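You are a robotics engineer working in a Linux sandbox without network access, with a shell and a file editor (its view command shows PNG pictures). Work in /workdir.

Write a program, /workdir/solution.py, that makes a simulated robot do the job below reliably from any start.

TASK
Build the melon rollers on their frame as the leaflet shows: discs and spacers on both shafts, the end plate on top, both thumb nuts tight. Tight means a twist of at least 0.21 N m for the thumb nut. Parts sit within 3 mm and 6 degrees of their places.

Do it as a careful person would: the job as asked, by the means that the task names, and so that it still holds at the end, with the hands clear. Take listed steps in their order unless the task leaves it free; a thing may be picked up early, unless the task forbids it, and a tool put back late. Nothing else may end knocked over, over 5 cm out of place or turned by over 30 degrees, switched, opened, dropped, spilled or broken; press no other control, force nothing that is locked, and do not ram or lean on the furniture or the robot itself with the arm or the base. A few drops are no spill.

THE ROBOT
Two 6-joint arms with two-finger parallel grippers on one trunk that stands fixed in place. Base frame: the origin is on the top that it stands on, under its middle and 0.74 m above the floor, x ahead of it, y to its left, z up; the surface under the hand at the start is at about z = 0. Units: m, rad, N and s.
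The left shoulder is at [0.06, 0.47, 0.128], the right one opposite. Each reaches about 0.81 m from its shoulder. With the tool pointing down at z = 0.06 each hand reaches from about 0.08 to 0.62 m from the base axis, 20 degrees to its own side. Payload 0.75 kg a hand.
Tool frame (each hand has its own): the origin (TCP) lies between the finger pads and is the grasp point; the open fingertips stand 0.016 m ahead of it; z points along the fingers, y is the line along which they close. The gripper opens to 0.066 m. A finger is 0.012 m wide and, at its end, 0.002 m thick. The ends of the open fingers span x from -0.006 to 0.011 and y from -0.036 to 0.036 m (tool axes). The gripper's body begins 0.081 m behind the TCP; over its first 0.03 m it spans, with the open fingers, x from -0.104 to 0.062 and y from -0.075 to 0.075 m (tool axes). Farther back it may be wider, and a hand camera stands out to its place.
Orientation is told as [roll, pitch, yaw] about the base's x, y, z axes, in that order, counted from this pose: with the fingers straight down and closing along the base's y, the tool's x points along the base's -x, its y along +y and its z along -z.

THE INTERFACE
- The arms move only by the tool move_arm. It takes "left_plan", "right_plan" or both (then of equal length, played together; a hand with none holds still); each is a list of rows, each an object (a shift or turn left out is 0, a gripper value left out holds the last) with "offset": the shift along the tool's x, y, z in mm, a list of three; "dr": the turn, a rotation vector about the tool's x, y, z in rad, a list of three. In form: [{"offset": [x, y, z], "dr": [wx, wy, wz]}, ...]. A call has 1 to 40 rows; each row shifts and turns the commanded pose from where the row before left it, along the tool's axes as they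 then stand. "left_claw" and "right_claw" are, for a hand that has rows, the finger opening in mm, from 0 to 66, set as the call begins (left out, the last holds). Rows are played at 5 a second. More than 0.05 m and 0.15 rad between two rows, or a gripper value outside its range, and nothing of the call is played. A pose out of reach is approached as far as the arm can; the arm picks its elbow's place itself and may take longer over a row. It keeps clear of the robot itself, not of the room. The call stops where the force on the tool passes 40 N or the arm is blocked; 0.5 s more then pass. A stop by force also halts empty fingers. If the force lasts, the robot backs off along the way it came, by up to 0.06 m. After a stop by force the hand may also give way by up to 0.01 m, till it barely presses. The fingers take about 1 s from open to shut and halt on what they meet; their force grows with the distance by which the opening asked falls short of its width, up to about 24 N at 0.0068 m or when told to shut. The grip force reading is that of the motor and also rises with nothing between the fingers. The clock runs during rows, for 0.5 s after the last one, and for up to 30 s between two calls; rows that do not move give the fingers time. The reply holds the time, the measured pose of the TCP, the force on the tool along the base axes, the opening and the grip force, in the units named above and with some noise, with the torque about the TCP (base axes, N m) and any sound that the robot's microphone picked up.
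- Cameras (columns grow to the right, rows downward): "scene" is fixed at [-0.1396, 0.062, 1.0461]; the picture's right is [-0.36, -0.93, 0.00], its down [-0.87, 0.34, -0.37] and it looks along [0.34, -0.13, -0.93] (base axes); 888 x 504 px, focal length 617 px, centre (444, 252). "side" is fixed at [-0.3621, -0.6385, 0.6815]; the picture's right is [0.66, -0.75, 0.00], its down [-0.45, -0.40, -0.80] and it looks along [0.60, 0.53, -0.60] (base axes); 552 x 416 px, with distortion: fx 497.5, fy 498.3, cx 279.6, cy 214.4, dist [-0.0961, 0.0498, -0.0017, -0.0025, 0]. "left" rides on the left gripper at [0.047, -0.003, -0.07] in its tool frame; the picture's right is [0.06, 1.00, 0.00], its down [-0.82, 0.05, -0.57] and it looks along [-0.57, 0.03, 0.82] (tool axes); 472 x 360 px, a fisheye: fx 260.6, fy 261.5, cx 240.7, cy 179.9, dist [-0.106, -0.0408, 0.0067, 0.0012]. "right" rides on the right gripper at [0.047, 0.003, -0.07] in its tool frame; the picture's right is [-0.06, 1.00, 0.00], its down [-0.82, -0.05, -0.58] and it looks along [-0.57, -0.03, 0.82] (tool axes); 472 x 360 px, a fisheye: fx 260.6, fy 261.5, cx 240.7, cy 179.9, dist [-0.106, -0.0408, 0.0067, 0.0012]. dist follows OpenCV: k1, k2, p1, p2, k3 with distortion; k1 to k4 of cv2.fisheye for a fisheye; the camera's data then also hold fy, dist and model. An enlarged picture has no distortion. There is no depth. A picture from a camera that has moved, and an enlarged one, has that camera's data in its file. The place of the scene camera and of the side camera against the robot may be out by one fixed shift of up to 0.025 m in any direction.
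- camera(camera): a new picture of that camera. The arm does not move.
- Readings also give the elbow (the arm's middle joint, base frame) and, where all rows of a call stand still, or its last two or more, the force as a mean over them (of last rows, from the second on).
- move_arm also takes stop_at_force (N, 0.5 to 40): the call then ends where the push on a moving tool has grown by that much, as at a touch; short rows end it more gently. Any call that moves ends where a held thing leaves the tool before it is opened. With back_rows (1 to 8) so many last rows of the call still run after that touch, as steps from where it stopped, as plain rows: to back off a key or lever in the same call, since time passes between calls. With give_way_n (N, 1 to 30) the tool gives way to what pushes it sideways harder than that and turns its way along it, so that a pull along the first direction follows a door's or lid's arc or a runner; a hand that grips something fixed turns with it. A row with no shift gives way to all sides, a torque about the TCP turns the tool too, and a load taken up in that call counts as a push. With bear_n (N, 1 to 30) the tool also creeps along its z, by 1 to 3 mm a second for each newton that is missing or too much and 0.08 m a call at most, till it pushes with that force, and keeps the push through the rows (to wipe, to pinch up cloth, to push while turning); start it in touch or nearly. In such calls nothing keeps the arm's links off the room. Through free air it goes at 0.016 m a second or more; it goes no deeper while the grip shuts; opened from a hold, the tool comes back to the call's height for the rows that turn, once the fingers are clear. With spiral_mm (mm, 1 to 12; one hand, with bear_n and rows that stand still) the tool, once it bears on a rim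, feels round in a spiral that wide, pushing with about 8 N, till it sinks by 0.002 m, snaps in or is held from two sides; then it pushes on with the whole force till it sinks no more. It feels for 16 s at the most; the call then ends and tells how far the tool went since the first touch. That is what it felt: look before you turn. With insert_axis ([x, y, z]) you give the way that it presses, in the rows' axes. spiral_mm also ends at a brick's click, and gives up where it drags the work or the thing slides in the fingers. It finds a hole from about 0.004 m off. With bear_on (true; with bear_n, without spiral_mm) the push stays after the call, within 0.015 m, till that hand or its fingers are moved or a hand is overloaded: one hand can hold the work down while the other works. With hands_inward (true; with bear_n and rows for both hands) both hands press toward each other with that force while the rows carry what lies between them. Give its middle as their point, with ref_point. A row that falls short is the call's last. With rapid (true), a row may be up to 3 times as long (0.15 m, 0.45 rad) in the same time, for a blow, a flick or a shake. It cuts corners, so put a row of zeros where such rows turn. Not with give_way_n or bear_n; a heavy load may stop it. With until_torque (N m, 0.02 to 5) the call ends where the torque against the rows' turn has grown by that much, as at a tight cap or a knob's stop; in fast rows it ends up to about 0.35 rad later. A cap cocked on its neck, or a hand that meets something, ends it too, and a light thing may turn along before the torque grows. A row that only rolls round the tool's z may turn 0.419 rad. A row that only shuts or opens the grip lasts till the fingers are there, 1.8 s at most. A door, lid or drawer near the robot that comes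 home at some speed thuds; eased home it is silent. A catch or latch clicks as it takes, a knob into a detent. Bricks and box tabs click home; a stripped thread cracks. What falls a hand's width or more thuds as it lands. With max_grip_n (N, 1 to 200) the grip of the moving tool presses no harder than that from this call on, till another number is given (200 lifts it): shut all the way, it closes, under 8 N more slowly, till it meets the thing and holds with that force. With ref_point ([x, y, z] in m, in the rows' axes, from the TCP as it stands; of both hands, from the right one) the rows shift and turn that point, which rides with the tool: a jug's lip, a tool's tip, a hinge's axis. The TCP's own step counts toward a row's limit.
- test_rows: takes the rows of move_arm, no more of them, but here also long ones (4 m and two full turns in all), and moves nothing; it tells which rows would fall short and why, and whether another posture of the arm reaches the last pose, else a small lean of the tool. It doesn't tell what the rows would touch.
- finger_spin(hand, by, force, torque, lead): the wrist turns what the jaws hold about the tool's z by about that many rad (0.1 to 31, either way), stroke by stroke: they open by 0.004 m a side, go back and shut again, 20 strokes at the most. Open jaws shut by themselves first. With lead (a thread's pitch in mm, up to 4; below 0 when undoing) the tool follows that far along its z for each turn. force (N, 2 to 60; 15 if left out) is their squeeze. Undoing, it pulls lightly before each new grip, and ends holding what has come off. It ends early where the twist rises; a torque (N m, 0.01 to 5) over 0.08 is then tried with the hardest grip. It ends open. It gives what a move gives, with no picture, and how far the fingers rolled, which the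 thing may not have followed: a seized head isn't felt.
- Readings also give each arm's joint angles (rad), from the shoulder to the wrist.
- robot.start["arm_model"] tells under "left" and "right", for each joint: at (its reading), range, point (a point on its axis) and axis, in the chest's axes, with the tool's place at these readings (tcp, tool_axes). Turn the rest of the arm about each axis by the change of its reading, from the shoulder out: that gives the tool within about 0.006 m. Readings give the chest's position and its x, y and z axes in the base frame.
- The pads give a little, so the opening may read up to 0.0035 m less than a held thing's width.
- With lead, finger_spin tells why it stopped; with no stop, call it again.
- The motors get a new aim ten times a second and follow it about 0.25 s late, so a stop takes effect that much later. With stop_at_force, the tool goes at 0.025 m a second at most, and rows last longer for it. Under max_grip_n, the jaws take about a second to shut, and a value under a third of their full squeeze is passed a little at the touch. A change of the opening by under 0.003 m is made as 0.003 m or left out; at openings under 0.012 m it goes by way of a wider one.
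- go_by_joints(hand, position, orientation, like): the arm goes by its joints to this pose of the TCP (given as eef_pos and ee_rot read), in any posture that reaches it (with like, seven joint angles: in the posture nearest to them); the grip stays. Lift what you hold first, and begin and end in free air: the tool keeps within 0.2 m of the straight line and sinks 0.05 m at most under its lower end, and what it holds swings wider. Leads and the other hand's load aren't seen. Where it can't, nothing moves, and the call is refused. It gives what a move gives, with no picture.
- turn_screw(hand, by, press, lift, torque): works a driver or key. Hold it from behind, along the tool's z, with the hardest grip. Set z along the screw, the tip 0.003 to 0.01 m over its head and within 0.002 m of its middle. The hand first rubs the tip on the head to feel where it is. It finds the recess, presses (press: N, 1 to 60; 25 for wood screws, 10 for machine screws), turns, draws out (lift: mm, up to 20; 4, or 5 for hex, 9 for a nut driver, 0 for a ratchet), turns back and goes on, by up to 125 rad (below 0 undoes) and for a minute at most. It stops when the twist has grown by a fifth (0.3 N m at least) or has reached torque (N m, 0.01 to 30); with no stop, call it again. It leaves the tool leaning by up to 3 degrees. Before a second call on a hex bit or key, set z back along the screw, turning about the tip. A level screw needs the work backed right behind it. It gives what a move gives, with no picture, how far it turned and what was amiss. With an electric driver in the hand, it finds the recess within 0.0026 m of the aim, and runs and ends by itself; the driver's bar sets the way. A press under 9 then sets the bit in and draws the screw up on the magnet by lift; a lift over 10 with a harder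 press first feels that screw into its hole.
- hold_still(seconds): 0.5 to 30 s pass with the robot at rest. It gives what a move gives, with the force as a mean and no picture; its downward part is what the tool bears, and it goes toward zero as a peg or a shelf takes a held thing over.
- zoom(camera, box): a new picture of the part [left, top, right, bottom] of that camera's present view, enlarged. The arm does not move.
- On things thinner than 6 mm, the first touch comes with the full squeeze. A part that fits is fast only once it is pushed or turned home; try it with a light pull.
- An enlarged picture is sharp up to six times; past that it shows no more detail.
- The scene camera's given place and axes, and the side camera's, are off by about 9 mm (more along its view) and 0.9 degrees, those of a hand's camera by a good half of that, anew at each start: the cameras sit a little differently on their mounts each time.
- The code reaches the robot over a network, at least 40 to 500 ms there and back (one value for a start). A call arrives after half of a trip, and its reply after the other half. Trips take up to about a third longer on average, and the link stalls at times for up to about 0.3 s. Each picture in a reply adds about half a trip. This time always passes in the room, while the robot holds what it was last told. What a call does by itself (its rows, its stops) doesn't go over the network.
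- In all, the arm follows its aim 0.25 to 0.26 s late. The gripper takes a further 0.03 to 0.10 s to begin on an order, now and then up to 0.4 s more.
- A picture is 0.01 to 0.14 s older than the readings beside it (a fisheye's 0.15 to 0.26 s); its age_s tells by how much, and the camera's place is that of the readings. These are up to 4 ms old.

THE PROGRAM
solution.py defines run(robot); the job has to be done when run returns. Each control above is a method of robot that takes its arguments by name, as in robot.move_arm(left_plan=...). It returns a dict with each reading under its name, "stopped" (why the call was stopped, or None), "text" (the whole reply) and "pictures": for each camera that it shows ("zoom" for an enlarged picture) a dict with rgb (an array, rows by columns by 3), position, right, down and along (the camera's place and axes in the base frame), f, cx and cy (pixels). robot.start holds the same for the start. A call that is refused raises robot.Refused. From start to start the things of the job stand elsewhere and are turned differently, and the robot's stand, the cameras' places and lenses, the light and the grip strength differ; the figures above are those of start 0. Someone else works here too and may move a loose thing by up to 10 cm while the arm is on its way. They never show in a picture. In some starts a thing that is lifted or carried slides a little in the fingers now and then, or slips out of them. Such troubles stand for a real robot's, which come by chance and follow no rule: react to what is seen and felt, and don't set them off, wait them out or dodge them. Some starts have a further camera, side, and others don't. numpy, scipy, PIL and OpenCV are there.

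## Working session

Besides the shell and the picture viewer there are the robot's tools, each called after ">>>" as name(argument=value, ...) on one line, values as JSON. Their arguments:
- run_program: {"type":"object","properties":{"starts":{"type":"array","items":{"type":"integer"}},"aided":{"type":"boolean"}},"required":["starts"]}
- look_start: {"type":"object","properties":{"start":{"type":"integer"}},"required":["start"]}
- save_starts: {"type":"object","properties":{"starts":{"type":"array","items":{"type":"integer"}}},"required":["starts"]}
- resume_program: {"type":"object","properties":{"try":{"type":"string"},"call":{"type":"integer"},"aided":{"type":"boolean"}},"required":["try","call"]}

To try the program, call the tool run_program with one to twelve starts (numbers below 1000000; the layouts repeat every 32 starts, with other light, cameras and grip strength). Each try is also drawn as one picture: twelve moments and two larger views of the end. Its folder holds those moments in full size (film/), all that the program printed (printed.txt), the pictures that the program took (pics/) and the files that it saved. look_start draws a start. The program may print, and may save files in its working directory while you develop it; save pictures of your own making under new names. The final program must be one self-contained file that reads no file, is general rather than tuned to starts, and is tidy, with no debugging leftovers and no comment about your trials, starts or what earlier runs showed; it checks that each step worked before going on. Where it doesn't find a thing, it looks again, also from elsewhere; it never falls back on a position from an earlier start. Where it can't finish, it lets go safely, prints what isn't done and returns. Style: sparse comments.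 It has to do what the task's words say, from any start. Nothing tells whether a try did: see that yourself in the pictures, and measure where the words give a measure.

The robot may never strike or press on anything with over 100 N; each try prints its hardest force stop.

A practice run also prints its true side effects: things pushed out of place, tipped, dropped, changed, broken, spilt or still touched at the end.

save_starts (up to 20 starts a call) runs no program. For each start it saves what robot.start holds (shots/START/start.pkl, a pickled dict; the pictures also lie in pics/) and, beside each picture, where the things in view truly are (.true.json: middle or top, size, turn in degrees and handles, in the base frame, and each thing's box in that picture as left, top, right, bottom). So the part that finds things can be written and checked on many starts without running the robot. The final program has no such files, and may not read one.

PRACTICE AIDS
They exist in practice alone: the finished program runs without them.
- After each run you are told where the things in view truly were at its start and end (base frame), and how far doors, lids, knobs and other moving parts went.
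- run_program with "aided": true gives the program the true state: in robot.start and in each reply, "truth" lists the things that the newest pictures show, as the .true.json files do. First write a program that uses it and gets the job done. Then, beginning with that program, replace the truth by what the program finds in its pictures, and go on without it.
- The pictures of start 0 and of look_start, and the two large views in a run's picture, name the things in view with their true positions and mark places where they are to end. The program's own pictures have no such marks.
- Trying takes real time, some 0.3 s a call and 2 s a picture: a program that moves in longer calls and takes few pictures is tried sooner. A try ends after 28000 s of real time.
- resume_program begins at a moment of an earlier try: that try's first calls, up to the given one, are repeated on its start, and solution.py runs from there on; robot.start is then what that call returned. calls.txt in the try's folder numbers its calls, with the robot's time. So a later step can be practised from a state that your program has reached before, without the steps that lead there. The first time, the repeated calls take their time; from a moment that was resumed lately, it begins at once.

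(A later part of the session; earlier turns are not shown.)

```bash
cd /workdir; cat dev/p_see.py dev/p_cal.py
```

```text
Shape = namedtuple('Shape', 'radius height hole chamfer profile')


def round_shape(*sizes):
    """Sizes in mm; the profile holds the (radius, depth) corners that can form the silhouette."""
    return Shape(*(np.array(size) * MM for size in sizes))


def roller(r, h=17):
    return round_shape(r, h, 6.35, 1, [(r - 1.6, 0), (r, 2.1), (r, h - 2.2), (r - 1.6, h)])


SHAPES = {
    'large disc': roller(26), 'medium disc': roller(22), 'small disc': roller(18), 'spacer': roller(13, 20),
    'thumb nut': round_shape(15, 17, 4.2, 0, [(14, 0), (14.8, 1.5), (14.8, 11), (8, 11.01), (8, 17)]),
    'end plate': round_shape(28, 12, 4.7, 0, [(28, 0), (28, 12)]),
}
SQUASH = np.array([.3, -1.38, 0]) * MM
PLATE_END, SPAN = .078, .044
BASE_TOP, SHOULDER_TOP, PLATE_TOP, STUB_TOP = .012, .136, .148, .160
JIG = (.0995, .042)


def ring(radius, count, centre=(0, 0, 0)):
    angle = np.arange(count) * 2 * np.pi / count
    out = np.stack([np.cos(angle), np.sin(angle), 0 * angle], -1)
    return out * radius + centre, out


def tumbled_outline(kind, eye):
    """Points and tangents of a round part's rims, flanks and knurl, less what the part itself hides."""
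    shape, edges = SHAPES[kind], []
    for radius, depth in [*shape.profile, (shape.hole + shape.chamfer, 0), (shape.hole + shape.chamfer, shape.height)]:
        points, out = ring(radius, 32, -depth * UP)
        edges.append((points, np.cross(UP, out)))
    for (radius, top), (other, bottom) in zip(shape.profile, shape.profile[1:]):
        spread = np.linspace(-1, 1, 7 if kind == 'thumb nut' and top < .005 else 2) * (radius == other)
        for angle in heading(eye) + spread * np.arccos(min(radius / norm(eye[:2]), 1)) if spread.any() else []:
            points = radius * rz(angle)[:, 0] - np.arange(top + MM, bottom, 2 * MM)[:, None] * UP
            edges.append((points, points * 0 + UP))
    points, tangents = (np.vstack(part) for part in zip(*edges))
    sight = points[:, None] + unit(eye - points)[:, None] * np.geomspace(.0004, .05, 30)[:, None]
    solid = np.interp(-sight[..., 2], shape.profile[:, 1], shape.profile[:, 0], 0, 0)
    shown = (norm(sight[..., :2]) > solid - .0001).all(1)
    return points[shown], tangents[shown]


def outline(kind, eye, state):
    """Points and tangents of the edges seen from the eye; the origin is the middle of the top."""
    if state == 'fallen':
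        return tumbled_outline(kind, eye)
    if kind in ('stub', 'stub in plate'):
        radius, depth = (.006, STUB_TOP - SHOULDER_TOP + .0004) if kind == 'stub' else (.0047, STUB_TOP - PLATE_TOP)
        foot, out = ring(radius, 32, -depth * UP)
        shown = norm((foot + (eye - foot) * depth / (eye[2] + depth))[:, :2]) > .0042
        edges = [ring(.00297, 40), (foot[shown], out[shown])]
    elif kind == 'end plate':
        shape = SHAPES[kind]
        edges = [ring(shape.hole, 20, (side * SPAN, 0, 0)) for side in (-1, 1)]
        for out in ring(1, 4)[1]:
            half, along = np.array([PLATE_END, shape.radius, 0]), np.cross(UP, out)
            points = half * (out + np.linspace(-.9, .9, 12 + 8 * round(abs(out[1])))[:, None] * along)
            edges.append((points, points * 0 + out))
            if (eye - half * out) @ out > .2 * eye[2]:
                edges.append((points[::2] - shape.height * UP, points[::2] * 0 + out))
    else:
        shape = SHAPES[kind]
        rim, out = ring(shape.radius, 56)
        slope = ((eye - rim) * out).sum(1) / eye[2]
        corner = shape.profile[np.argmax(shape.profile[:, 0] + shape.profile[:, 1] * slope[:, None], 1)]
        free = abs(out[:, 1]) < (.88 if state == 'held' else 2)
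        near = free & (slope > .15)
        edges = [((out * corner[:, :1] - UP * corner[:, 1:])[free], out[free]),
                 (out[near] * shape.profile[0, 0], out[near])]
        if state != 'stacked':
            edges.append(ring(shape.hole, 28, -shape.chamfer * UP))
        if state == 'held' and shape.chamfer:
            bore, out = ring(shape.hole, 56, (shape.chamfer - shape.height) * UP)
            edges.append((bore[out[:, 0] > .8], out[out[:, 0] > .8]))
        if state == 'held' and 'disc' in kind:
            edges = [(points * (1 + SQUASH / shape.radius), out) for points, out in edges]
    points, out = (np.vstack(part) for part in zip(*edges))
    return points, np.cross(UP, out)


def sample(image, uv):
    flat = np.clip(uv, -9, 9999).astype(np.float32).reshape(-1, uv.shape[-2], 2)
    values = cv2.remap(image, flat, None, cv2.INTER_LINEAR)
    return values.reshape(uv.shape[:-1] + image.shape[2:])


class Picture:
    """A pinhole picture; t and R place its camera in the base frame."""

    def __init__(self, data, camera, state='loose'):
        self.camera, self.state = camera, state
        self.f, self.centre = data['f'], np.array([data['cx'], data['cy']]) - .5
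        self.t, self.R = self.told = camera_pose(data)
        self.rgb = cv2.GaussianBlur(data['rgb'].astype(np.float32), (0, 0), .7)
        self.find_edges()

    def find_edges(self):
        gx, gy = (cv2.Sobel(self.rgb, -1, *d, scale=.125) for d in ((1, 0), (0, 1)))
        xx, xy, yy = (gx * gx).sum(2), (gx * gy).sum(2), (gy * gy).sum(2)
        self.noise = max(np.median(xx + yy), .1) ** .5
        self.edges = np.dstack([xx - yy, 2 * xy]) / (xx + yy + (2.5 * self.noise) ** 2)[..., None]

    def without_shadows(self, near):
        """A copy that keeps only the sharp edges, for finding a part in any attitude."""
        other, scale = copy(self), self.f / norm(near - self.t)
        other.state, other.rgb = 'fallen', self.rgb - cv2.GaussianBlur(self.rgb, (0, 0), max(.8 * MM * scale, 1.5))
        other.find_edges()
        other.edges = cv2.GaussianBlur(other.edges, (0, 0), .3 * MM * scale)
        return other

    def pixels(self, points):
        x = (points - self.t) @ self.R
        return x[..., :2] / np.maximum(x[..., 2:], 1e-3) * self.f + self.centre

    def rays(self, uv):
        xy = (uv - self.centre) / self.f
        return unit(np.concatenate([xy, np.ones_like(xy[..., :1])], -1))

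    def at_level(self, p, z):
        """The point at this height that is seen where p is."""
        return self.t + (p - self.t) * (z - self.t[2]) / (p[2] - self.t[2])

    def shows(self, points, margin=2):
        uv = self.pixels(points)
        return ((uv > margin) & (uv < np.array(self.rgb.shape[1::-1]) - 1 - margin)).all(-1)

    def drawn(self, kind, p, R):
        """The outline at this pose: offsets from p, pixels, and normals in the picture."""
        points, tangents = outline(kind, (self.t - p) @ R, self.state)
        points = points @ R.T
        uv = self.pixels(p + points)
        along = unit(self.pixels(p + points + tangents @ R.T * 1e-4) - uv)
        return points, uv, along[:, ::-1] * [1, -1]

    def match(self, kind, p, R, shifts=np.zeros((1, 3))):
        """How well (0 to 1) the picture's edges run along the outline, for each shift."""
        points, _, n = self.drawn(kind, p, R)
        seen = sample(self.edges, self.pixels(p + shifts[:, None] + points))
        return (seen * np.c_[n[:, 0] ** 2 - n[:, 1] ** 2, 2 * n[:, 0] * n[:, 1]]).sum(2).mean(1)

    def fit(self, kind, p, R, slack, reach=2 * MM):
        """Draws the outline onto the nearest edges. The slack is the doubt in the six degrees of freedom."""
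        moved, slack = np.zeros(6), np.array(slack)
        scale = self.f / ((p - self.t) @ self.R[:, 2])
        for width in np.maximum(reach * scale * np.array([1, .6, .35, .2, .1, .1]), 1.2):
            points, uv, n = self.drawn(kind, p, R)
            steps = np.arange(-int(4 * width) - 1, int(4 * width) + 2) / 2
            across = uv[:, None] + n[:, None] * steps[:, None]
            rise = norm(sample(self.rgb, across + .7 * n[:, None]) - sample(self.rgb, across - .7 * n[:, None]))
            peak = (rise[:, 1:-1] >= rise[:, :-2]) & (rise[:, 1:-1] > rise[:, 2:])
            merit = peak * (rise ** .7 * np.exp(-.5 * (steps / width) ** 2))[:, 1:-1]
            k, i = merit.argmax(1), np.arange(len(uv))
            a, b, c = rise[i, k], rise[i, k + 1], rise[i, k + 2]
            miss = steps[k + 1] + .25 * np.clip((a - c) / np.minimum(a - 2 * b + c, -1e-6), -1, 1)
            worth = peak[i, k] * self.shows(p + points) * b ** 2 / (b ** 2 + (5 * self.noise) ** 2)
            x = (p + points - self.t) @ self.R
            pull = np.c_[n, -(n * x[:, :2]).sum(1) / x[:, 2]] @ self.R.T * self.f / x[:, 2:]
            J, step = np.c_[pull, np.cross(points, pull)], np.zeros(6)
            for spread in (width, .6 * width, .4 * width):
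                weight = worth / (1 + ((miss - J @ step) / spread) ** 2) / 2
                step = np.linalg.solve(J.T * weight @ J + np.diag(slack ** -2), J.T * weight @ miss - moved / slack ** 2)
            p, R, moved = p + step[:3], rv(step[3:]) @ R, moved + step
        aligned = (sample(self.edges, uv) * np.c_[n[:, 0] ** 2 - n[:, 1] ** 2, 2 * n[:, 0] * n[:, 1]]).sum(1)
        return p, R, np.mean(np.maximum(aligned, 0) / (1 + (miss / max(1.2, .4 * MM * scale)) ** 4) * (worth > 0))


Part = namedtuple('Part', 'kind p yaw score tilt', defaults=[0])
ON_TABLE = [3 * MM, 3 * MM, 3 * MM, .02, .02, .1]
FINGERTIPS = np.array([[.0079, -.0333, .016], [.0079, .0333, .016]])


def plane(height, step):
    x, y = np.meshgrid(np.arange(-.18, .68, step), np.arange(-.62, .62, step), indexing='ij')
    return np.stack([x, y, 0 * x + height], -1)


def well_seen(picture, points):
    d = points - picture.t
    return picture.shows(points) & (-d[..., 2] > .55 * norm(d)) & (picture.f > 380 * (d @ picture.R[:, 2]))


def chroma(rgb):
    logs = np.log(rgb + 8)
    return logs[..., [0, 2]] - logs[..., 1:2]


def table_colour(pictures):
    points = plane(0, .01)[10:60, 15:-15]
    colours = np.vstack([sample(p.rgb, p.pixels(points))[well_seen(p, points)] for p in pictures])
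    return np.median(colours[colours.max(1) > .6 * np.percentile(colours.max(1), 75)], 0)


def colour_round(picture, p, radius=.0105):
    return np.median(sample(picture.rgb, picture.pixels(ring(radius, 24, p)[0])), 0)


def kinds_by_colour(picture, top, table):
    red, blue = chroma(colour_round(picture, top)) - chroma(table)
    if blue > .6 and red < -.4:
        return ['large disc']
    if red > .25 and blue < -.25:
        return ['medium disc']
    if red < -.5:
        return ['small disc']
    return ['spacer', 'thumb nut']


def locate(picture, kind, p, R, reach, slack):
    """Searches round p in the part's own plane, then fits."""
    step = np.clip(1.5 * ((p - picture.t) @ picture.R[:, 2]) / picture.f, reach / 50, MM)
    x, y = np.meshgrid(*[np.arange(-reach, reach + step / 2, step)] * 2)
    grid = np.c_[x.ravel(), y.ravel()] @ R.T[:2]
    return picture.fit(kind, p + grid[picture.match(kind, p, R, grid).argmax()], R, slack,
                       .4 * MM if 'stub' in kind else 2 * MM)


def find_parts(picture, table, slack=ON_TABLE):
    """Every part has a dark hole: tries the outlines at each one."""
    points = plane(.016, 1.5 * MM)
    light = np.log(sample(picture.rgb, picture.pixels(points)).max(2) + 5)
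    light = cv2.GaussianBlur(light, (0, 0), .8)
    around = np.min([np.roll(light, np.int32(np.round(d[:2])), (0, 1)) for d in ring(6.3, 12)[0]], 0)
    depth = around - light
    spots = points[(depth > .15) & (depth == ndi.maximum_filter(depth, 9))]
    found, holes = [], []
    for spot in spots[well_seen(picture, spots)]:
        kinds, fits = kinds_by_colour(picture, spot, table), []
        for kind in kinds:
            p, _, score = locate(picture, kind, picture.at_level(spot, SHAPES[kind].height), np.eye(3), 4 * MM, slack)
            fits.append(Part(kind, p, 0, score))
        if len(kinds) > 1:
            holes.append(picture.at_level(spot, SHAPES['end plate'].height))
            # Spacers are lighter than the table; drawings on the leaflet have no table round them.
            ground = colour_round(picture, at_height(spot, 0), .03)
            bias = .1 if colour_round(picture, spot).max() > 1.1 * ground.max() else -.1
            fits = [fits[0] if fits[0].score + bias > fits[1].score else fits[1]]
            if fits[0].score < .62 and norm(chroma(ground) - chroma(table)) > .1:
                continue
        found += fits
    for a, b in combinations(holes, 2):
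        if abs(norm(a - b) - 2 * SPAN) < 5 * MM:
            p, R, score = locate(picture, 'end plate', (a + b) / 2, rz(heading(a - b)), 3 * MM, slack)
            found.append(Part('end plate', p, heading(R[:, 0]), score))
    return [part for part in found if part.score > .45]


def attitudes(kind):
    """Each way in which a round part can rest: yaw, tilt, axes, and its top as seen from under its rim's middle."""
    profile, nut = SHAPES[kind].profile, kind == 'thumb nut'
    turns = [(yaw, tilt) for tilt in [90, 41][:1 + nut] for yaw in range(0, 180 + 180 * nut, 12)]
    for yaw, tilt in np.radians([(0, 0), (0, 180)][:1 + nut] + turns):
        R = rz(yaw) @ ry(tilt)
        yield yaw, tilt, R, at_height(R[:, 2] * profile[1:3, 1].mean(), max(profile @ [np.sin(tilt), np.cos(tilt)]))


def find_fallen(pictures, kind, near):
    """The place and attitude, close to the point, in which the part fits all pictures best, if it is there."""
    near, shifts = at_height(near, 0), np.stack(np.mgrid[-15:16, -15:16, :1], -1).reshape(-1, 3) * MM
    pictures, fits = [picture.without_shadows(near) for picture in pictures], []
    for yaw, tilt, R, top in attitudes(kind):
        scores = np.array([picture.match(kind, near + top, R, shifts) for picture in pictures])
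        scores = ndi.maximum_filter(scores.reshape(-1, 31, 31), (1, 3, 3)).mean(0).ravel()
        p = near + shifts[scores == scores.max()].mean(0)
        fits.append(Part(kind, at_height(p, SHAPES[kind].height), yaw, scores.max(), tilt))
    # The hub of an upturned nut shows only faintly.
    part = max(fits, key=lambda part: part.score * (1.2 if part.tilt > 3 else 1))
    face = np.vstack([ring(radius * MM, 40, at_height(part.p, .014))[0] for radius in range(2, 16)])
    detail = min(sample(norm(p.edges), p.pixels(face)).mean() - np.median(norm(p.edges)) for p in pictures)
    note('fallen', kind, [(round(np.degrees(t)), max((round(float(f.score), 2), round(np.degrees(f.yaw))) for f in fits if f.tilt == t)) for t in {f.tilt for f in fits}], part.p * 1e3, round(detail, 2))  # DEV
    return part if part.score > .1 and detail > .06 else None


def find_strays(pictures, free, near):
    """Small patches of sharp edges on the free parts of the table, the likeliest first."""
    points = plane(.014, 2 * MM)
    layers = np.ma.array([sample(norm(p.without_shadows(near).edges), p.pixels(points)) for p in pictures],
                         mask=[~well_seen(p, points) for p in pictures])
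    edges = np.ma.median(layers, 0).filled(0)
    edges = np.where(free(points), np.maximum(edges - np.median(edges[edges > 0]), 0), 0)
    patch = cv2.GaussianBlur(edges, (0, 0), 4)
    patch -= np.mean([np.roll(patch, np.int32(d[:2]), (0, 1)) for d in ring(18, 12)[0]], 0) * 2
    peaks = (patch > .03) & (patch == ndi.maximum_filter(patch, 21))
    note('strays', sorted(((round(float(v), 2), (p[:2] * 1e3).round().astype(int).tolist()) for v, p in zip(patch[peaks], points[peaks])), reverse=True)[:6])  # DEV
    return points[peaks][np.argsort(-patch[peaks] / (.1 + norm(points[peaks] - at_height(near, 0))))]


def find_frame(pictures, tables):
    """Middle and heading of the frame, from its two black brackets in a top view made of all pictures."""
    step = 2 * MM
    points = plane(BASE_TOP, step)
    layers = np.ma.array([np.log(sample(p.rgb, p.pixels(points)).max(2) / table.max() + .05)
                          for p, table in zip(pictures, tables)], mask=[~well_seen(p, points) for p in pictures])
    light = np.minimum(np.ma.median(layers, 0).filled(0), 0).astype(np.float32)
    offsets = np.stack(np.mgrid[-62:63, -62:63, :1], -1)[:, :, 0] * step
    between_arms = (points[..., 0] > .06) & (points[..., 0] < .45) & (abs(points[..., 1]) < .25)

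    def mean(mask):
        return cv2.filter2D(light, -1, (mask / mask.sum()).astype(np.float32))

    def best(yaw):
        signed, across, _ = np.moveaxis(offsets @ rz(yaw), -1, 0)
        along, across = abs(signed), abs(across)
        black = (along < JIG[0]) & (across < JIG[1]) & (along > .056) & ((along > PLATE_END) | (across > .028))
        near = (along < JIG[0] + .012) & (across < JIG[1] + .012) & (along > .04) & ~black
        score = np.min([mean(near & half) - mean(black & half) for half in (signed < 0, signed > 0)], 0) * between_arms
        return score.max(), points.reshape(-1, 3)[score.argmax()], yaw

    yaw = max(map(best, np.radians(np.arange(0, 180, 6))), key=lambda b: b[0])[2]
    score, centre, yaw = max(map(best, yaw + np.radians(np.arange(-3, 4))), key=lambda b: b[0])
    note('frame', score, centre, np.degrees(yaw))  # DEV
    return (centre, yaw) if score > .3 else None


def fingertips(pictures):
    """Camera rays to the inner corners of the open fingertips, which are dark in every picture."""
    light = cv2.resize(np.max([p.rgb.max(2) for p in pictures], 0), None, fx=4, fy=4, interpolation=cv2.INTER_CUBIC)
    dark = light < cv2.threshold(np.uint8(np.clip(light, 0, 255)), 0, 255, cv2.THRESH_OTSU)[0] * .8
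    labels, tips = ndi.label(dark)[0], []
    for side, half in zip((-1, 1), np.hsplit(labels, 2)):
        v, u = np.nonzero(labels == np.bincount(half[half > 0]).argmax())
        reach = -side * u - 1.2 * v
        tips.append(np.c_[u, v][reach > reach.max() - 1.5].mean(0))
    return pictures[0].rays((np.array(tips) + .5) / 4 - .5)


def cluster(parts, gate):
    """Groups sightings of the same thing; returns lists of indices."""
    groups = []
    for i, part in enumerate(parts):
        gaps = [norm((np.median([parts[j].p for j in g], 0) - part.p)[:2]) if parts[g[0]].kind == part.kind else 9
                for g in groups]
        if gaps and min(gaps) < gate:
            groups[np.argmin(gaps)].append(i)
        else:
            groups.append([i])
    return groups


def calibrate(arms, views, colours):
    """Bundle adjustment of joint offsets and camera mounts on the discs. Returns the scene camera's pose."""
    names = ['scene'] + [arm.name for arm in arms]
    tips = [fingertips(views[arm.name]) for arm in arms]
    joints = [np.array([arm.joints_behind(p) for p in views[arm.name]]) for arm in arms]
    pictures = [p for name in names for p in views[name]]
    tables = [colours[name] for name in names for _ in views[name]]
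    doubt = np.r_[[.012] * 3, [.015] * 3, ([.015, .015, .015, .06, .025, .05] + [.006] * 3 + [.007] * 3) * 2]
    height, (t0, R0) = SHAPES['large disc'].height, pictures[0].told

    def poses(x):
        count = len(views['scene'])
        ts, Rs = [np.tile(t0 + x[:3], (count, 1))], [np.tile(rv(x[3:6]) @ R0, (count, 1, 1))]
        for arm, q, y in zip(arms, joints, x[6:30].reshape(2, 12)):
            arm.offsets, arm.mount = y[:6], (arm.told_mount[0] + y[6:9], rv(y[9:]) @ arm.told_mount[1])
            t, R = arm.camera(q)
            ts.append(t)
            Rs.append(R)
        return np.vstack(ts), np.vstack(Rs)

    def misses(x):
        t, R = poses(x)
        marks = np.c_[x[30:].reshape(-1, 2), np.full(len(groups), height)]
        discs = (unit(np.einsum('ni,nij->nj', marks[mark] - t[view], R[view])) - rays[used]) / .0015
        fingers = [(unit((FINGERTIPS - arm.mount[0]) @ arm.mount[1]) - tip) / .0015 for arm, tip in zip(arms, tips)]
        return np.r_[(discs / (1 + norm(discs)[:, None] ** 2 / 6) ** power).ravel(), np.ravel(fingers), x[:30] / doubt]

    x = np.zeros(30)
    for gate, power, slack in ((.055, .25, .01), (.025, .35, None), (.012, .35, .003), (.008, .35, None)):
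        if slack:
            seen = [(k, part) for k, p in enumerate(pictures)
                    for part in find_parts(p, tables[k], [slack] * 3 + [6 * slack] * 3) if 'disc' in part.kind]
            index = np.array([k for k, _ in seen])
            rays = np.array([unit(part.p - pictures[k].t) @ pictures[k].R for k, part in seen])
        t, R = poses(x)
        ways = np.einsum('nij,nj->ni', R[index], rays)
        spots = t[index] + ways * (height - t[index, 2:]) / ways[:, 2:]
        groups = [g for g in cluster([part._replace(p=p) for (_, part), p in zip(seen, spots)], gate) if len(g) > 2]
        used, mark = np.concatenate(groups), np.repeat(np.arange(len(groups)), [len(g) for g in groups])
        view = index[used]
        x = least_squares(misses, np.r_[x[:30], np.ravel([np.median(spots[g, :2], 0) for g in groups])],
                          x_scale='jac', max_nfev=40).x
        for picture, t, R in zip(pictures, *poses(x)):
            picture.t, picture.R = t, R
        note('cal', len(used), len(groups), np.degrees(x[6:12]).round(1), np.degrees(x[18:24]).round(1), np.median(norm(misses(x)[:3 * len(used)].reshape(-1, 3))).round(2)) if gate < .01 else 0  # DEV
    return pictures[0].t, pictures[0].R
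```

```bash
cd /workdir; cat dev/p_plan.py dev/dbg.py
```

```text
Grasp = namedtuple('Grasp', 'cost arm p R lean')
Prism = namedtuple('Prism', 'x y top radius yaw length width slant', defaults=[0] * 5)
POST = Prism(.024, 0, 9, .024, slant=.313)
TRAVEL, LOWEST, GRIP_HEIGHT, LOOK_BACK = .192, .085, .0193, .04
LEANS = np.radians([0, 10, -10, 18, -18, 25, -25, 31, -31, 36])
STEEP = np.radians([-37, 46])
YAWS = np.radians(np.arange(0, 360, 10))


def first(items):
    return items[0]


def last(items):
    return items[-1]


def opening(kind):
    return min(2 * SHAPES[kind].radius + .015, .066)


def slab(xs, ys, zs):
    axes = [np.linspace(*span, int(np.ptp(span) / 16) + 2) for span in (xs, ys)]
    return np.stack(np.meshgrid(*axes, zs), -1).reshape(-1, 3) * MM


BODY = np.vstack([slab((-30, 30), (-76, 76), [-81]), slab((-108, -40), (-23, 23), [-84, -125]),
                  slab((40, 62), (-11, 11), [-64]), slab((-30, 30), (-30, 30), [-160, -220])])
FINGER = np.vstack([slab((-6, 10), (0, 3), [16]), slab((-10, 13), (0, 8), [0]),
                    slab((-17, 19), (0, 16), [-20]), slab((-26, 28), (0, 25), [-45])])


def gripper(width, held=None):
    finger = FINGER + [0, width / 2, 0]
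    plate = [slab((-78, 78), (-28, 28), [19])] if held == 'end plate' else []
    return np.vstack([BODY, finger, finger * [1, -1, 1]] + plate)


def grasp_point(part, R):
    """The TCP that sets the pads round the part's middle, with the fingertips just off the table."""
    lowest = (FINGER[FINGER[:, 2] > .01] @ R[..., 2, :, None])[..., 0].min(-1)
    gap = max(.0033, SHAPES[part.kind].radius * np.sin(part.tilt) - .012)
    return (part.p - .009 * R[..., 2]) * [1, 1, 0] + np.multiply.outer(gap - lowest, UP)


def reachable(arm, p, R):
    q = arm.joints(p, R)
    return ((q > LIMITS[:, 0]) & (q < LIMITS[:, 1])).all(-1)


def forearm(arm, p, R):
    """Points along the underside of the forearm."""
    q = arm.joints(p, R)
    along = (rz(q[:, 0]) @ ry(q[:, 1] + q[:, 2]))[:, None, :, 2]
    return (p - HAND * R[..., 2] - .035 * UP)[:, None] - np.arange(0, .2, .03)[:, None] * along


def footprint(part):
    shape = SHAPES[part.kind]
    if part.kind == 'end plate':
        return Prism(*part.p[:2], shape.height, 0, part.yaw, PLATE_END, shape.radius)
    return Prism(*part.p[:2], shape.height, shape.radius)


def gap_to(points, prisms):
    """Smallest distance from each set of points to the prisms."""
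    x, y, top, radius, yaw, length, width, slant = np.array(prisms, np.float32).T[..., None]
    points = points.astype(np.float32)[..., None, :, :]
    dx, dy, c, s = points[..., 0] + slant * points[..., 2] - x, points[..., 1] - y, np.cos(yaw), np.sin(yaw)
    side = np.hypot(np.maximum(abs(dx * c + dy * s) - length, 0), np.maximum(abs(dy * c - dx * s) - width, 0))
    return np.maximum(side - radius, points[..., 2] - top).min((-1, -2))


def post_gap(arm, p, points):
    """Gap to the robot's post while the hand comes in from its shoulder's side and goes down to p."""
    high, inward = at_height(p, TRAVEL), unit(at_height(arm.shoulder - p, 0))
    stops = [p, (p + high) / 2] + [high + pull * inward for pull in np.arange(0, .17, .04)]
    return np.min([gap_to(stop[:, None] + points, [POST]) for stop in stops], 0)


class Table:
    """What stands where, and where the hands can go."""

    def __init__(self, arms):
        self.arms, self.parts, self.refused = arms, [], []
        self.robot = [POST, Prism(0, 0, .07, .054)]
        for x, y, _ in (arm.shoulder for arm in arms):
            self.robot += [Prism(x, y, .015, .106), Prism(x, y, .18, .068), Prism(x - .1, y, .08, 0, 0, .1, .05)]
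        self.centre = None

    def set_frame(self, centre, yaw):
        self.centre, self.yaw = centre, yaw
        self.jig = Prism(*centre[:2], .014, 0, yaw, *JIG)
        self.stubs = [at_height(centre + rz(yaw)[:, 0] * side * SPAN, STUB_TOP) for side in (-1, 1)]
        self.stacks, self.plate_on = [BASE_TOP] * 2, False

    def prisms(self, near, skip=None, finished=False, reach=.25):
        prisms = [footprint(part) for part in self.parts if part is not skip and norm(part.p - near) < reach]
        if self.centre is not None:
            prisms.append(self.jig)
            for stub, stack in zip(self.stubs, self.stacks):
                prisms += [Prism(*stub[:2], STUB_TOP, .007), Prism(*stub[:2], SHOULDER_TOP if finished else stack, .026)]
            if self.plate_on or (finished and skip.kind == 'thumb nut'):
                prisms.append(Prism(*self.centre[:2], .166, 0, self.yaw, PLATE_END, .028))
        return prisms + self.robot

    def remove(self, part):
        self.parts = [other for other in self.parts if other is not part]

    def standing(self, kind):
        return [part for part in self.parts if part.kind == kind and not part.tilt]

    def clear_of(self, points):
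        """Which points of the working area lie outside everything on the map."""
        known = [footprint(part) for part in self.parts] + [self.jig] + self.robot
        return (gap_to(at_height(points, 0)[..., None, :], known) > .005) & (abs(points[..., :2] - [.23, 0]) < [.33, .58]).all(-1)

    def allowed(self, arm, p, R):
        fine = reachable(arm, p, R) & reachable(arm, at_height(p, TRAVEL), R)
        for other, p_bad, R_bad in self.refused:
            fine &= (other is not arm) | (norm((p - p_bad)[:, :2]) > .045) | (norm(norm(R - R_bad)) > .4)
        return fine

    def grasps(self, arm, part, leans=LEANS, skip=None, finished=False):
        """The ways to take a part (or to set it down there), cheapest first."""
        yaws = part.yaw + (np.array([0, np.pi]) if part.kind == 'end plate' or .4 < part.tilt < 3 else YAWS)
        yaw, lean = (a.ravel() for a in np.meshgrid(yaws, leans))
        R = rz(yaw) @ ry(-lean) @ DOWN
        p = grasp_point(part, R)
        fine = self.allowed(arm, p, R)
        if not fine.any():
            return []
        p, R, lean = p[fine], R[fine], lean[fine]
        points = p[:, None] + gripper(opening(part.kind)) @ tr(R)
        gap = gap_to(np.hstack([points, forearm(arm, p, R)]), self.prisms(part.p, skip or part, finished))
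        gap = np.minimum(gap, points[:, :len(BODY), 2].min(1) - .012)
        if part.p[0] < .13:
            gap = np.minimum(gap, post_gap(arm, p, points - p[:, None]))
        if part.p[0] > self.centre[0] + .17:
            # The leaflet may slope up from just behind a far part.
            foot = part.p[0] + SHAPES[part.kind].radius + .02 + (part.kind == 'end plate') * .055 * abs(np.cos(part.yaw))
            gap = np.minimum(gap, (foot + .8 * points[..., 2] - points[..., 0]).min(1))
        q = arm.joints(at_height(p, TRAVEL), R)
        cost = (np.maximum(.016 - gap, 0) / .005) ** 2 + abs(lean) + .15 * abs(q[:, 5]) + .5 * abs(q[:, 3]) \
            + 2 * np.maximum(.8 - q[:, 2], 0)
        return [Grasp(cost[i], arm, p[i], R[i], lean[i]) for i in np.argsort(cost) if gap[i] > .003]

    def aside(self, side):
        """The step from a stub to a free spot on the plate."""
        return .032 * unit(self.stubs[1 - side] - self.stubs[side])

    def approaches(self, arm, kind, side):
        """The upright poses from which the arm can fit a part, cheapest first."""
        over = np.mean(self.stubs, 0) if kind == 'end plate' else self.stubs[side]
        R = rz(self.yaw + (np.array([0, np.pi]) if kind == 'end plate' else YAWS)) @ DOWN
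        low = at_height(over, max(LOWEST, self.stacks[side] + GRIP_HEIGHT)) + 0 * R[:, 0]
        high = at_height(low, TRAVEL)
        looking = high - LOOK_BACK * R[..., 0]
        fine = self.allowed(arm, low, R) & reachable(arm, looking, R)
        if kind == 'thumb nut':
            fine &= reachable(arm, high + self.aside(side), R)
        points = gripper(opening(kind)) @ tr(R)
        gap = np.minimum(post_gap(arm, low, points), post_gap(arm, looking, points))
        if kind != 'end plate':
            other = Prism(*self.stubs[1 - side][:2], self.stacks[1 - side], .026)
            gap = np.minimum(gap, gap_to(low[:, None] + points, [other]) + .008)
        q = arm.joints(high, R)
        cost = (np.maximum(.02 - gap, 0) / .005) ** 2 + .1 * abs(q[:, 5]) + 2 * np.maximum(.8 - q[:, 2], 0)
        if kind != 'end plate':
            cost += .4 * (arm.shoulder @ (over - self.stubs[1 - side]) < 0)
        return [Grasp(cost[i], arm, high[i], R[i], 0.) for i in np.argsort(cost) if fine[i] and gap[i] > .005]

    def viewpoints(self, p):
        """Up to three poses, as far apart as can be, from which one arm's camera sees this place."""
        R, options = (rz(YAWS)[:, None] @ ry(np.array([0, -.3])) @ DOWN).reshape(-1, 3, 3), []
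        back = R @ [.3, 0, -1]
        tcp = p + back * (TRAVEL - p[2]) / back[:, 2:]
        sight = p + np.linspace(.2, 1, 20)[:, None] * (tcp + R @ [.047, 0, -.07] - p)[:, None]
        clear = gap_to(sight, self.prisms(p, reach=0)) > .005
        for arm in self.arms:
            fine = self.allowed(arm, tcp, R) & (post_gap(arm, tcp, gripper(.066) @ tr(R)) > .01)
            usable = np.flatnonzero(fine & clear if (fine & clear).any() else fine)
            if len(usable):
                picks = np.unique(usable[[0, len(usable) // 3, 2 * len(usable) // 3]])
                options.append((len(usable), [Grasp(0, arm, tcp[i], R[i], 0.) for i in picks]))
        return max(options, key=first, default=(0, []))[1]

    def righting(self, part, leans):
        """Cost, grasp and lean at release that turn a fallen part up by a quarter turn at most, or else just move it."""
        options, turn = [(np.inf, None, None)], min(part.tilt, np.pi / 2)
        for grasp in (grasp for arm in self.arms for grasp in self.grasps(arm, part, leans)):
            way = -np.sign(grasp.lean if part.tilt > 3 else grasp.R[:, 0] @ rz(part.yaw)[:, 0])
            lean = np.clip(grasp.lean + way * turn, *STEEP)
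            short = turn - abs(lean - grasp.lean)
            options.append((grasp.cost + 5 * short, grasp, lean) if short < .3 else (grasp.cost + 20, grasp, grasp.lean))
        return min(options, key=first)

    def free_spots(self, part):
        """Places round the frame where the part would lie clear of everything else."""
        spots = plane(part.p[2], .02).reshape(-1, 3)
        spots = spots[(spots[:, 0] > -.03) & (spots[:, 0] < self.centre[0] + .17) & (abs(spots[:, 1]) < .36)]
        spots = spots[np.argsort(norm(spots - self.centre))]
        prisms = self.prisms(self.centre, part, reach=1)
        for yaw in self.yaw + np.radians([0, 30, -30, 60, -60, 90]) if part.kind == 'end plate' else [0]:
            rim = slab((-78, 78), (-28, 28), [0]) @ rz(yaw).T if part.kind == 'end plate' else \
                ring(SHAPES[part.kind].radius, 12)[0]
            for spot in spots[gap_to(at_height(spots, 0)[:, None] + rim, prisms) > .018]:
                yield part._replace(p=spot, yaw=yaw)

    def spot_for(self, part, arm, lean, takers, axis=None):
        """Cost, release and place for setting a part down where it can be taken again.

        For a part that had fallen over, the axis tells how it lies in the hand.
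        """
        options = [(np.inf, None, None)]
        for spot in self.free_spots(part):
            for put in self.grasps(arm, spot, [lean], part)[:1 if axis is None else 13:4]:
                if axis is not None:
                    up = put.R @ axis
                    spot = spot._replace(yaw=heading(up), tilt=np.arctan2(norm(up[:2]), up[2]))
                takes = [self.righting(spot, STEEP)[0]] if spot.tilt > .4 else \
                    [take.cost + 4 * (other not in takers) for other in self.arms
                     for take in self.grasps(other, spot, [0], part, True)[:1]]
                options.append((put.cost + min(takes, default=np.inf), put, spot))
            if sum(option[0] < 2 + 4 * abs(lean) + 2 * spot.tilt for option in options) > 12:
                break
        return min(options, key=first)

    def relay(self, part, takers):
        """Cost and grasp for moving a part to a better place."""
        picks = {(arm, grasp.lean): grasp for arm in self.arms for grasp in self.grasps(arm, part)[::-1]}
        best = (np.inf, None)
        for pick in sorted(picks.values(), key=first):
            if pick.cost + 1 < best[0]:
                best = min(best, (pick.cost + self.spot_for(part, pick.arm, pick.lean, takers)[0], pick), key=first)
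        return best

    def takers(self, kind, sides=(0, 1)):
        return [arm for arm in self.arms if any(self.approaches(arm, kind, side) for side in sides)]

    def next_move(self, kind, side):
        """The part to take, its grasp, and whether it can go onto the frame in that grasp."""
        takers = self.takers(kind, [side])
        parts = self.standing(kind)
        moves = [(grasp.cost + self.approaches(arm, kind, side)[0].cost, part, grasp, True)
                 for arm in takers for part in parts for grasp in self.grasps(arm, part, [0])[:1]]
        for part in sorted(parts, key=lambda part: norm(part.p - self.centre)):
            if min(moves, key=first, default=[np.inf])[0] > 4:
                cost, grasp = self.relay(part, takers)
                moves.append((cost + 2.5 if grasp else np.inf, part, grasp, False))
        best = min(moves, key=first, default=[np.inf])
        return best[1:] if best[0] < np.inf else None

    def hemmed_in(self):
        """A part that the growing stacks would make hard to take, and the grasp for moving it away."""
        for part in sorted(self.parts, key=lambda part: -norm(part.p - self.centre)):
            now, later = (min([g.cost for arm in self.arms for g in self.grasps(arm, part, finished=finished)[:1]],
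                              default=np.inf) for finished in (False, True))
            if later > max(now + 1, 2.5):
                grasp = self.relay(part, self.takers(part.kind))[1]
                if grasp:
                    return part, grasp
        return None

    def route(self, arm, goal):
        """Joint waypoints to the goal, drawn in toward the shoulder as far as the robot's post asks."""
        points, routes = gripper(arm.width, arm.held), []
        for pull in np.arange(0, .3, .04):
            ends = []
            for q in (arm.q, goal):
                p, R = fk(arm.shoulder, q + arm.offsets)
                out = (p - arm.shoulder) * [1, 1, 0]
                ends.append(arm.joints(p - unit(out) * np.clip(norm(out) - .24, 0, pull), R))
            stops = [arm.q] + ends * int(pull > 0) + [goal]
            p, R = fk(arm.shoulder, np.vstack([np.linspace(a, b, 25) for a, b in zip(stops, stops[1:])]) + arm.offsets)
            gaps = gap_to(p[:, None] + points @ tr(R), [POST])
            routes.append((min(gaps.min() - min(gaps[0], gaps[-1], .025), -.001), -pull, stops[1:]))
            if routes[-1][0] >= -.001:
                break
        return max(routes, key=lambda r: r[:2])[2]


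import pickle, os, io, sys
np.set_printoptions(linewidth=200, suppress=True, precision=1)
LOGF = open('log.txt', 'w')
BRIEF = []
RESUME = None
CALLS = [0]
SEEN = set()
class Proxy:
    def __init__(self, robot):
        self._r = robot
        self.start = robot.start
        if RESUME:
            self.state = pickle.load(open(RESUME, 'rb')); self.start = self.state['start']; CALLS[0] = self.state['call']
        self.Refused = robot.Refused
    def __getattr__(self, name):
        f = getattr(self._r, name)
        def g(**k):
            CALLS[0] += 1
            r = f(**k)
            if isinstance(r, dict):
                odd = {key: str(v)[:150] for key, v in r.items() if key not in self.start and key not in ('stopped', 'text', 'pictures') and (key not in SEEN or 'sound' in key or 'hear' in key)}
                SEEN.update(odd)
                if odd: note('keys', odd)
                if any(w in r['text'] for w in ('thud', 'crack', 'click', 'sound')): note('sound', r['text'][-150:].replace('\n', ' '))
            return r
        return g
def note(*a):
    print(CALLS[0], *a, file=LOGF, flush=True)
    if a[0] in ('SETBACK', 'sound', 'noticed'): BRIEF.append(' '.join(map(str, a))[:80])
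def save(job):
    if job.scene is None: return
    note('STEP', len(STEPS) - len(job.todo), job.todo[0], max(a.reply['time'] for a in job.arms))
    start = dict(job.robot.start); start['pictures'] = {n: dict(p, rgb=np.zeros(p['rgb'].shape[:2] + (0,))) for n, p in start['pictures'].items()}
    state = dict(start=start, call=CALLS[0], todo=job.todo, scene=job.scene, colours=job.colours,
                 arms=[{k: v for k, v in a.__dict__.items() if k not in ('robot', 'lens', 'reply')} for a in job.arms],
                 table=dict({k: v for k, v in job.table.__dict__.items() if k != 'robot'}, arms=None, refused=[], jig=tuple(job.table.jig), parts=[tuple(p) for p in job.table.parts]))
    try: pickle.dump(state, open('state%02d.pkl' % (len(STEPS) - len(job.todo)), 'wb'))
    except Exception as e: note('SETBACK pickle', e)
def restore(job):
    if not RESUME: return
    s = job.robot.state
    job.todo, job.scene, job.colours = s['todo'], s['scene'], s['colours']
    for a, d in zip(job.arms, s['arms']): a.__dict__.update(d)
    job.table.__dict__.update(s['table'], arms=job.arms, parts=[Part(*p) for p in s['table']['parts']])
def finish(job):
    print('time', max(a.reply['time'] for a in job.arms), 'left', len(job.todo), '|'.join(BRIEF)[-700:])
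```

```bash
cd /workdir; sed -n 1,270p dev/p_job.py
```

```text
LAYERS = ['large disc', 'medium disc', 'small disc', 'spacer', 'small disc', 'medium disc', 'large disc']
STEPS = [(kind, side) for kind in LAYERS for side in (0, 1)] + [('end plate', 0), ('thumb nut', 0), ('thumb nut', 1)]
# Survey poses: waist (deg), radius, height, wrist roll (deg), lean (deg).
TOUR = [(0, .24, .24, -90, 0), (85, .27, .21, -140, 0), (52, .47, .21, -110, 0), (40, .30, .21, -60, -20),
        (50, .22, .11, -30, 0), (15, .32, .21, 0, 0), (85, .30, .24, 0, -15), (112, .30, .22, 10, 15),
        (75, .22, .11, 50, 0), (50, .46, .21, 20, 0), (60, .30, .21, 100, 15), (55, .44, .24, 140, 0)]
WIDE = [90, 0, 390, 230]
PITCH, TIGHT, TWIST = 1.25 * MM, .21, .33
NUT_TOP = PLATE_TOP + SHAPES['thumb nut'].height


class Caught(Setback):
    """The held part rests on an edge."""


class Stuck(Exception):
    """The job cannot go on."""


class Job:
    def __init__(self, robot):
        self.robot = robot
        self.arms = [Arm(robot, 'left'), Arm(robot, 'right')]
        self.table = Table(self.arms)
        self.scene, self.colours = None, {}
        self.scene_size = np.array(robot.start['pictures']['scene']['rgb'].shape[1::-1])
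        self.todo, self.offered, self.goal, self.astray = list(STEPS), False, None, None

    # Moving about

    def rise(self, arm):
        p, R = arm.pose
        if p[2] < TRAVEL - .006:
            tops = at_height(p + np.arange(0, .1, .01)[:, None] * unit(arm.shoulder - p), TRAVEL)
            arm.go(tops[np.argmax(arm.joints(tops, R)[:, 2] > LIMITS[2, 0] - .1)], R, step=.03)

    def drive(self, arm, p, R, claw=None):
        self.rise(arm)
        for q in self.table.route(arm, arm.joints(p, R)):
            arm.sweep(q, claw)

    def park(self, arm):
        rest = at_height(arm.shoulder + [.22, 0, 0], .25)
        if norm(arm.pose[0] - rest) > .03:
            self.drive(arm, rest, DOWN, .066)

    def travel(self, arm, p, R, claw=None):
        for other in self.arms:
            if other is not arm:
                self.park(other)
        self.goal = arm, p, R
        self.drive(arm, p, R, claw)

    # Looking

    def zoom(self, arm, box=WIDE, state='loose'):
        arm.settle()
        picture = Picture(self.robot.zoom(camera=arm.name, box=box)['pictures']['zoom'], arm.name, state)
        creep = fk(arm.shoulder, arm.joints_behind(picture))[0] - fk(arm.shoulder, arm.q)[0]; note('creep', creep * 1e3) if norm(creep) > .0006 else 0  # DEV
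        arm.q = arm.joints_behind(picture)
        picture.t, picture.R = arm.camera(arm.q)
        return picture

    def overview(self):
        for arm in self.arms:
            self.park(arm)
        pictures = []
        for corner in np.array([[0, 0], [0, .45], [.45, 0], [.45, .45]]):
            box = (np.r_[corner, corner + .55] * np.tile(self.scene_size, 2)).astype(int).tolist()
            pictures.append(Picture(self.robot.zoom(camera='scene', box=box)['pictures']['zoom'], 'scene'))
            pictures[-1].t, pictures[-1].R = self.scene or pictures[-1].told
        return pictures

    def tour(self, arm):
        pictures, inward = [], -np.sign(arm.shoulder[1])
        for waist, radius, height, roll, lean in TOUR:
            waist, roll, lean = np.radians([inward * waist, inward * roll, lean])
            p = at_height(arm.shoulder + radius * rz(waist)[:, 0], height)
            arm.sweep(arm.joints(p, rz(waist - roll) @ ry(-lean) @ DOWN), .066)
            pictures.append(self.zoom(arm))
        self.park(arm)
        return pictures

    def look_round(self):
        return {'scene': self.overview(), **{arm.name: self.tour(arm) for arm in self.arms}}

    def views_of(self, p, close=False):
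        pictures = []
        for way in self.table.viewpoints(p):
            self.travel(way.arm, way.p, way.R, .066)
            pictures.append(self.zoom(way.arm, way.arm.box(ring(.045, 8, p)[0]) if close else WIDE))
        return pictures

    def survey(self):
        """Looks at the whole table from many sides, and maps it anew."""
        views = self.look_round()
        pictures = sum(views.values(), [])
        if self.scene is None:
            self.colours = {name: table_colour(views[name]) for name in views}
            self.scene = calibrate(self.arms, views, self.colours)
        if self.table.centre is None:
            frame = find_frame(pictures, [self.colours[picture.camera] for picture in pictures])
            if frame is None:
                raise Setback('the frame was not found')
            self.table.set_frame(*frame)
        self.table.parts = []
        self.notice(pictures, 1)
        note('map', sorted((p.kind[:3], (p.p[:2] * 1e3).round().astype(int).tolist(), round(float(p.score), 1)) for p in self.table.parts))  # DEV

    def notice(self, pictures, least=.55):
        """Adds to the map what the pictures show in places that it holds to be empty."""
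        table = self.table
        seen = [part for picture in pictures for part in find_parts(picture, self.colours[picture.camera])]
        groups = [sorted((seen[i] for i in group), key=lambda part: -part.score) for group in cluster(seen, .012)]
        merged = [group[0]._replace(p=at_height(np.median([part.p for part in group], 0), SHAPES[group[0].kind].height),
                                    score=sum(part.score for part in group)) for group in groups]
        count = len(table.parts)
        for part in sorted(merged, key=lambda part: -part.score):
            taken = [footprint(other) for other in table.parts] + [table.jig]
            if part.score > least and gap_to(at_height(part.p, 0)[None], taken) > .005:
                table.parts.append(part)
                note('noticed', part.kind, part.p * 1e3, part.score) if len(pictures) < 9 else 0  # DEV
        return table.parts[count:]

    def missing(self, kind):
        return len(self.table.standing(kind)) < sum(step[0] == kind for step in self.todo)

    def search(self, kind, near):
        """Looks round the place, then over the whole table, and maps the part however it lies."""
        table, near = self.table, at_height(near, .015)
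        for everywhere in (False, True):
            pictures = sum(self.look_round().values(), []) if everywhere else self.views_of(near) + self.overview()
            # A nut looks much the same upside down, so it is always examined.
            suspects = [part.p for part in self.notice(pictures) if kind == 'thumb nut' and 'disc' not in part.kind]
            if self.missing(kind) and kind != 'end plate':
                suspects += [p for p in find_strays(pictures, table.clear_of, near)[:8] if table.viewpoints(p)]
            for p in suspects[:4]:
                part = find_fallen(self.views_of(p, True), kind, p)
                if part:
                    table.parts = [other for other in table.parts if norm(other.p - part.p) > .012] + [part]
                    return
            if not self.missing(kind):
                return

    def find_stub(self, arm, side):
        stub = self.table.stubs[side]
        kind, foot = ('stub in plate', PLATE_TOP) if self.table.plate_on else ('stub', SHOULDER_TOP)
        for reach in (7 * MM, 20 * MM):
            view = np.vstack([ring(reach + .007, 8, at_height(stub, z))[0] for z in (STUB_TOP, foot)])
            picture = self.zoom(arm, arm.box(view))
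            p, _, score = locate(picture, kind, stub, np.eye(3), reach, [2 * MM, 2 * MM, MM, .003, .003, .003])
            note('stub', side, (p - stub) * 1e3, round(score, 2))  # DEV
            if score > .4:
                self.table.stubs[side] = at_height(p, STUB_TOP)
                return self.table.stubs[side]
        raise Setback('the shaft was not found')

    def measure_span(self, arm):
        """Finds both stubs from the pose in which the plate will be set on."""
        table = self.table
        way = table.approaches(arm, 'end plate', 0)[0]
        self.travel(arm, way.p, way.R, .066)
        stubs = [self.find_stub(arm, side) for side in (0, 1)]
        near = int((stubs[1] - stubs[0]) @ way.R[:, 0] > 0)
        table.stubs[1 - near] = stubs[near] + 2 * SPAN * unit(stubs[1 - near] - stubs[near])

    def in_hand(self, arm):
        """Pose of the held part's top in the tool's axes."""
        shape, plate = SHAPES[arm.held], arm.held == 'end plate'
        p, R = arm.pose
        top = (shape.height - GRIP_HEIGHT) * UP
        picture = self.zoom(arm, WIDE if plate else arm.box(p + ring(shape.radius + .008, 8, top)[0] @ DOWN @ R.T), 'held')
        picture.t, picture.R = DOWN @ arm.mount[0], DOWN @ arm.mount[1]
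        slack = [2 * MM, MM, 2 * MM, .01, .05 if plate or 'disc' in arm.held else .02, .02]
        rough = [locate(picture, arm.held, top + z * MM * UP, np.eye(3), 6 * MM, slack) for z in (3, 0, -3, -6)]
        top, axes, score = max((picture.fit(arm.held, *fit[:2], slack, MM) for fit in rough), key=last)
        note('held', arm.held, top * 1e3, np.degrees(logr(axes)), round(score, 2))  # DEV
        if score < .42 or axes[2, 2] < np.cos(.12):
            raise Setback('the part has slid in the fingers')
        return DOWN @ top, DOWN @ axes

    def look_at(self, way, kind, side):
        """The top of the part on its shaft, and how well its outline fits there (-1 if the colour is wrong)."""
        table, arm, shape = self.table, way.arm, SHAPES[kind]
        top = at_height(way.p, table.stacks[side] + shape.height)
        if kind == 'end plate':
            self.travel(arm, way.p + .02 * UP, way.R, .066)
            picture, top = self.zoom(arm), at_height(top, PLATE_TOP)
        elif kind == 'thumb nut':
            self.travel(arm, way.p + .008 * UP, way.R, .044)
            top = at_height(top, NUT_TOP + .004)
            picture = self.zoom(arm, arm.box(ring(.028, 8, top)[0]))
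        else:
            self.travel(arm, way.p - .7 * LOOK_BACK * way.R[:, 0], way.R)
            picture = self.zoom(arm, arm.box(ring(shape.radius + .008, 8, top)[0]), 'stacked')
        slack = [2 * MM, 2 * MM, 4 * MM, .02, .02, .02]
        p, axes, score = max((locate(picture, kind, top + z * UP, rz(table.yaw), 4 * MM, slack)
                              for z in (-4 * MM, 0, 4 * MM)), key=last)
        kinds = kinds_by_colour(picture, p, self.colours[arm.name]) + ['end plate']
        note('seated', kind, side, (p - top) * 1e3, np.degrees(logr(rz(-table.yaw) @ axes)), round(score, 2), kinds[:-1])  # DEV
        return p, score * (norm(p - top) < 8 * MM) if kind in kinds else -1

    def inspect(self, kind, side):
        """Looks for the part on its shaft, from up to three sides. Returns the arm that saw it and its top."""
        ways, votes = [way for arm in self.arms for way in self.table.approaches(arm, kind, side)], 0
        for _ in range(3):
            if ways:
                way = min(ways, key=lambda way: way.cost + abs(way.arm.joints(way.p, way.R) - way.arm.q).sum())
                top, score = self.look_at(way, kind, side)
                votes += kind in LAYERS and score >= 0
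                if score > .4 or votes == 2:
                    return way.arm, top
                ways = [other for other in ways if np.linalg.norm(other.R - way.R) > 1.8]
        return None

    # Handling

    def close_up(self, arm, part):
        """Corrects the part's place on the map by a picture from just above it."""
        table, picture = self.table, self.zoom(arm)
        top, axes, score = locate(picture, part.kind, part.p, rz(part.yaw), 8 * MM, ON_TABLE)
        note('close', (top - part.p) * 1e3, round(score, 2))  # DEV
        table.remove(part)
        if score < .45:
            self.astray = part.kind, part.p
            self.rise(arm)
            self.notice([picture, self.zoom(arm)])
            raise Setback('the part is no longer there')
        seen = part._replace(p=picture.at_level(top, SHAPES[part.kind].height))
        if part.kind == 'end plate':
            seen = seen._replace(yaw=heading(axes[:, 0]))
        table.parts.append(seen)
        if norm(seen.p - part.p) > 6 * MM or abs(wrap(seen.yaw - part.yaw)) > .1:
            raise Setback('the part has shifted')
        return seen

    def pick(self, part, grasp):
        arm, R = grasp.arm, grasp.R
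        note('pick', arm.reply['time'], part.kind, arm.name, part.p * 1e3, 'lean', round(np.degrees(grasp.lean)), 'cost', round(grasp.cost, 1))  # DEV
        self.travel(arm, at_height(grasp.p, TRAVEL), R, opening(part.kind))
        if self.notice([self.zoom(arm)]):
            raise Setback('something has moved')
        arm.check(grasp.p, R)
        arm.go(grasp.p + .03 * UP, R)
        seen = part if part.tilt else self.close_up(arm, part)
        R = rz(seen.yaw - part.yaw) @ R
        p = grasp_point(seen, R)
        arm.go(p + .02 * UP, R, within=MM)
        arm.go(p, R, step=.008, within=MM)
        note('at', (arm.pose[0] - p) * 1e3, arm.force)  # DEV
        arm.grip(0)
        note('grip', arm.width, arm.reply[arm.name + '_grasp_force'])  # DEV
        if not self.fits(arm, part.kind):
            raise Setback('the fingers missed the part')
        self.table.remove(seen)
        arm.held, arm.lean = part.kind, grasp.lean
        arm.axis = R.T @ rz(part.yaw) @ ry(part.tilt) @ UP if part.tilt else None
        self.rise(arm)

    def fits(self, arm, kind):
        return -.0075 < arm.width - 2 * SHAPES[kind].radius < .002

    def release(self, arm, width):
        arm.held = None
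        arm.grip(width)
        self.rise(arm)

    def set_down(self, arm, takers):
```

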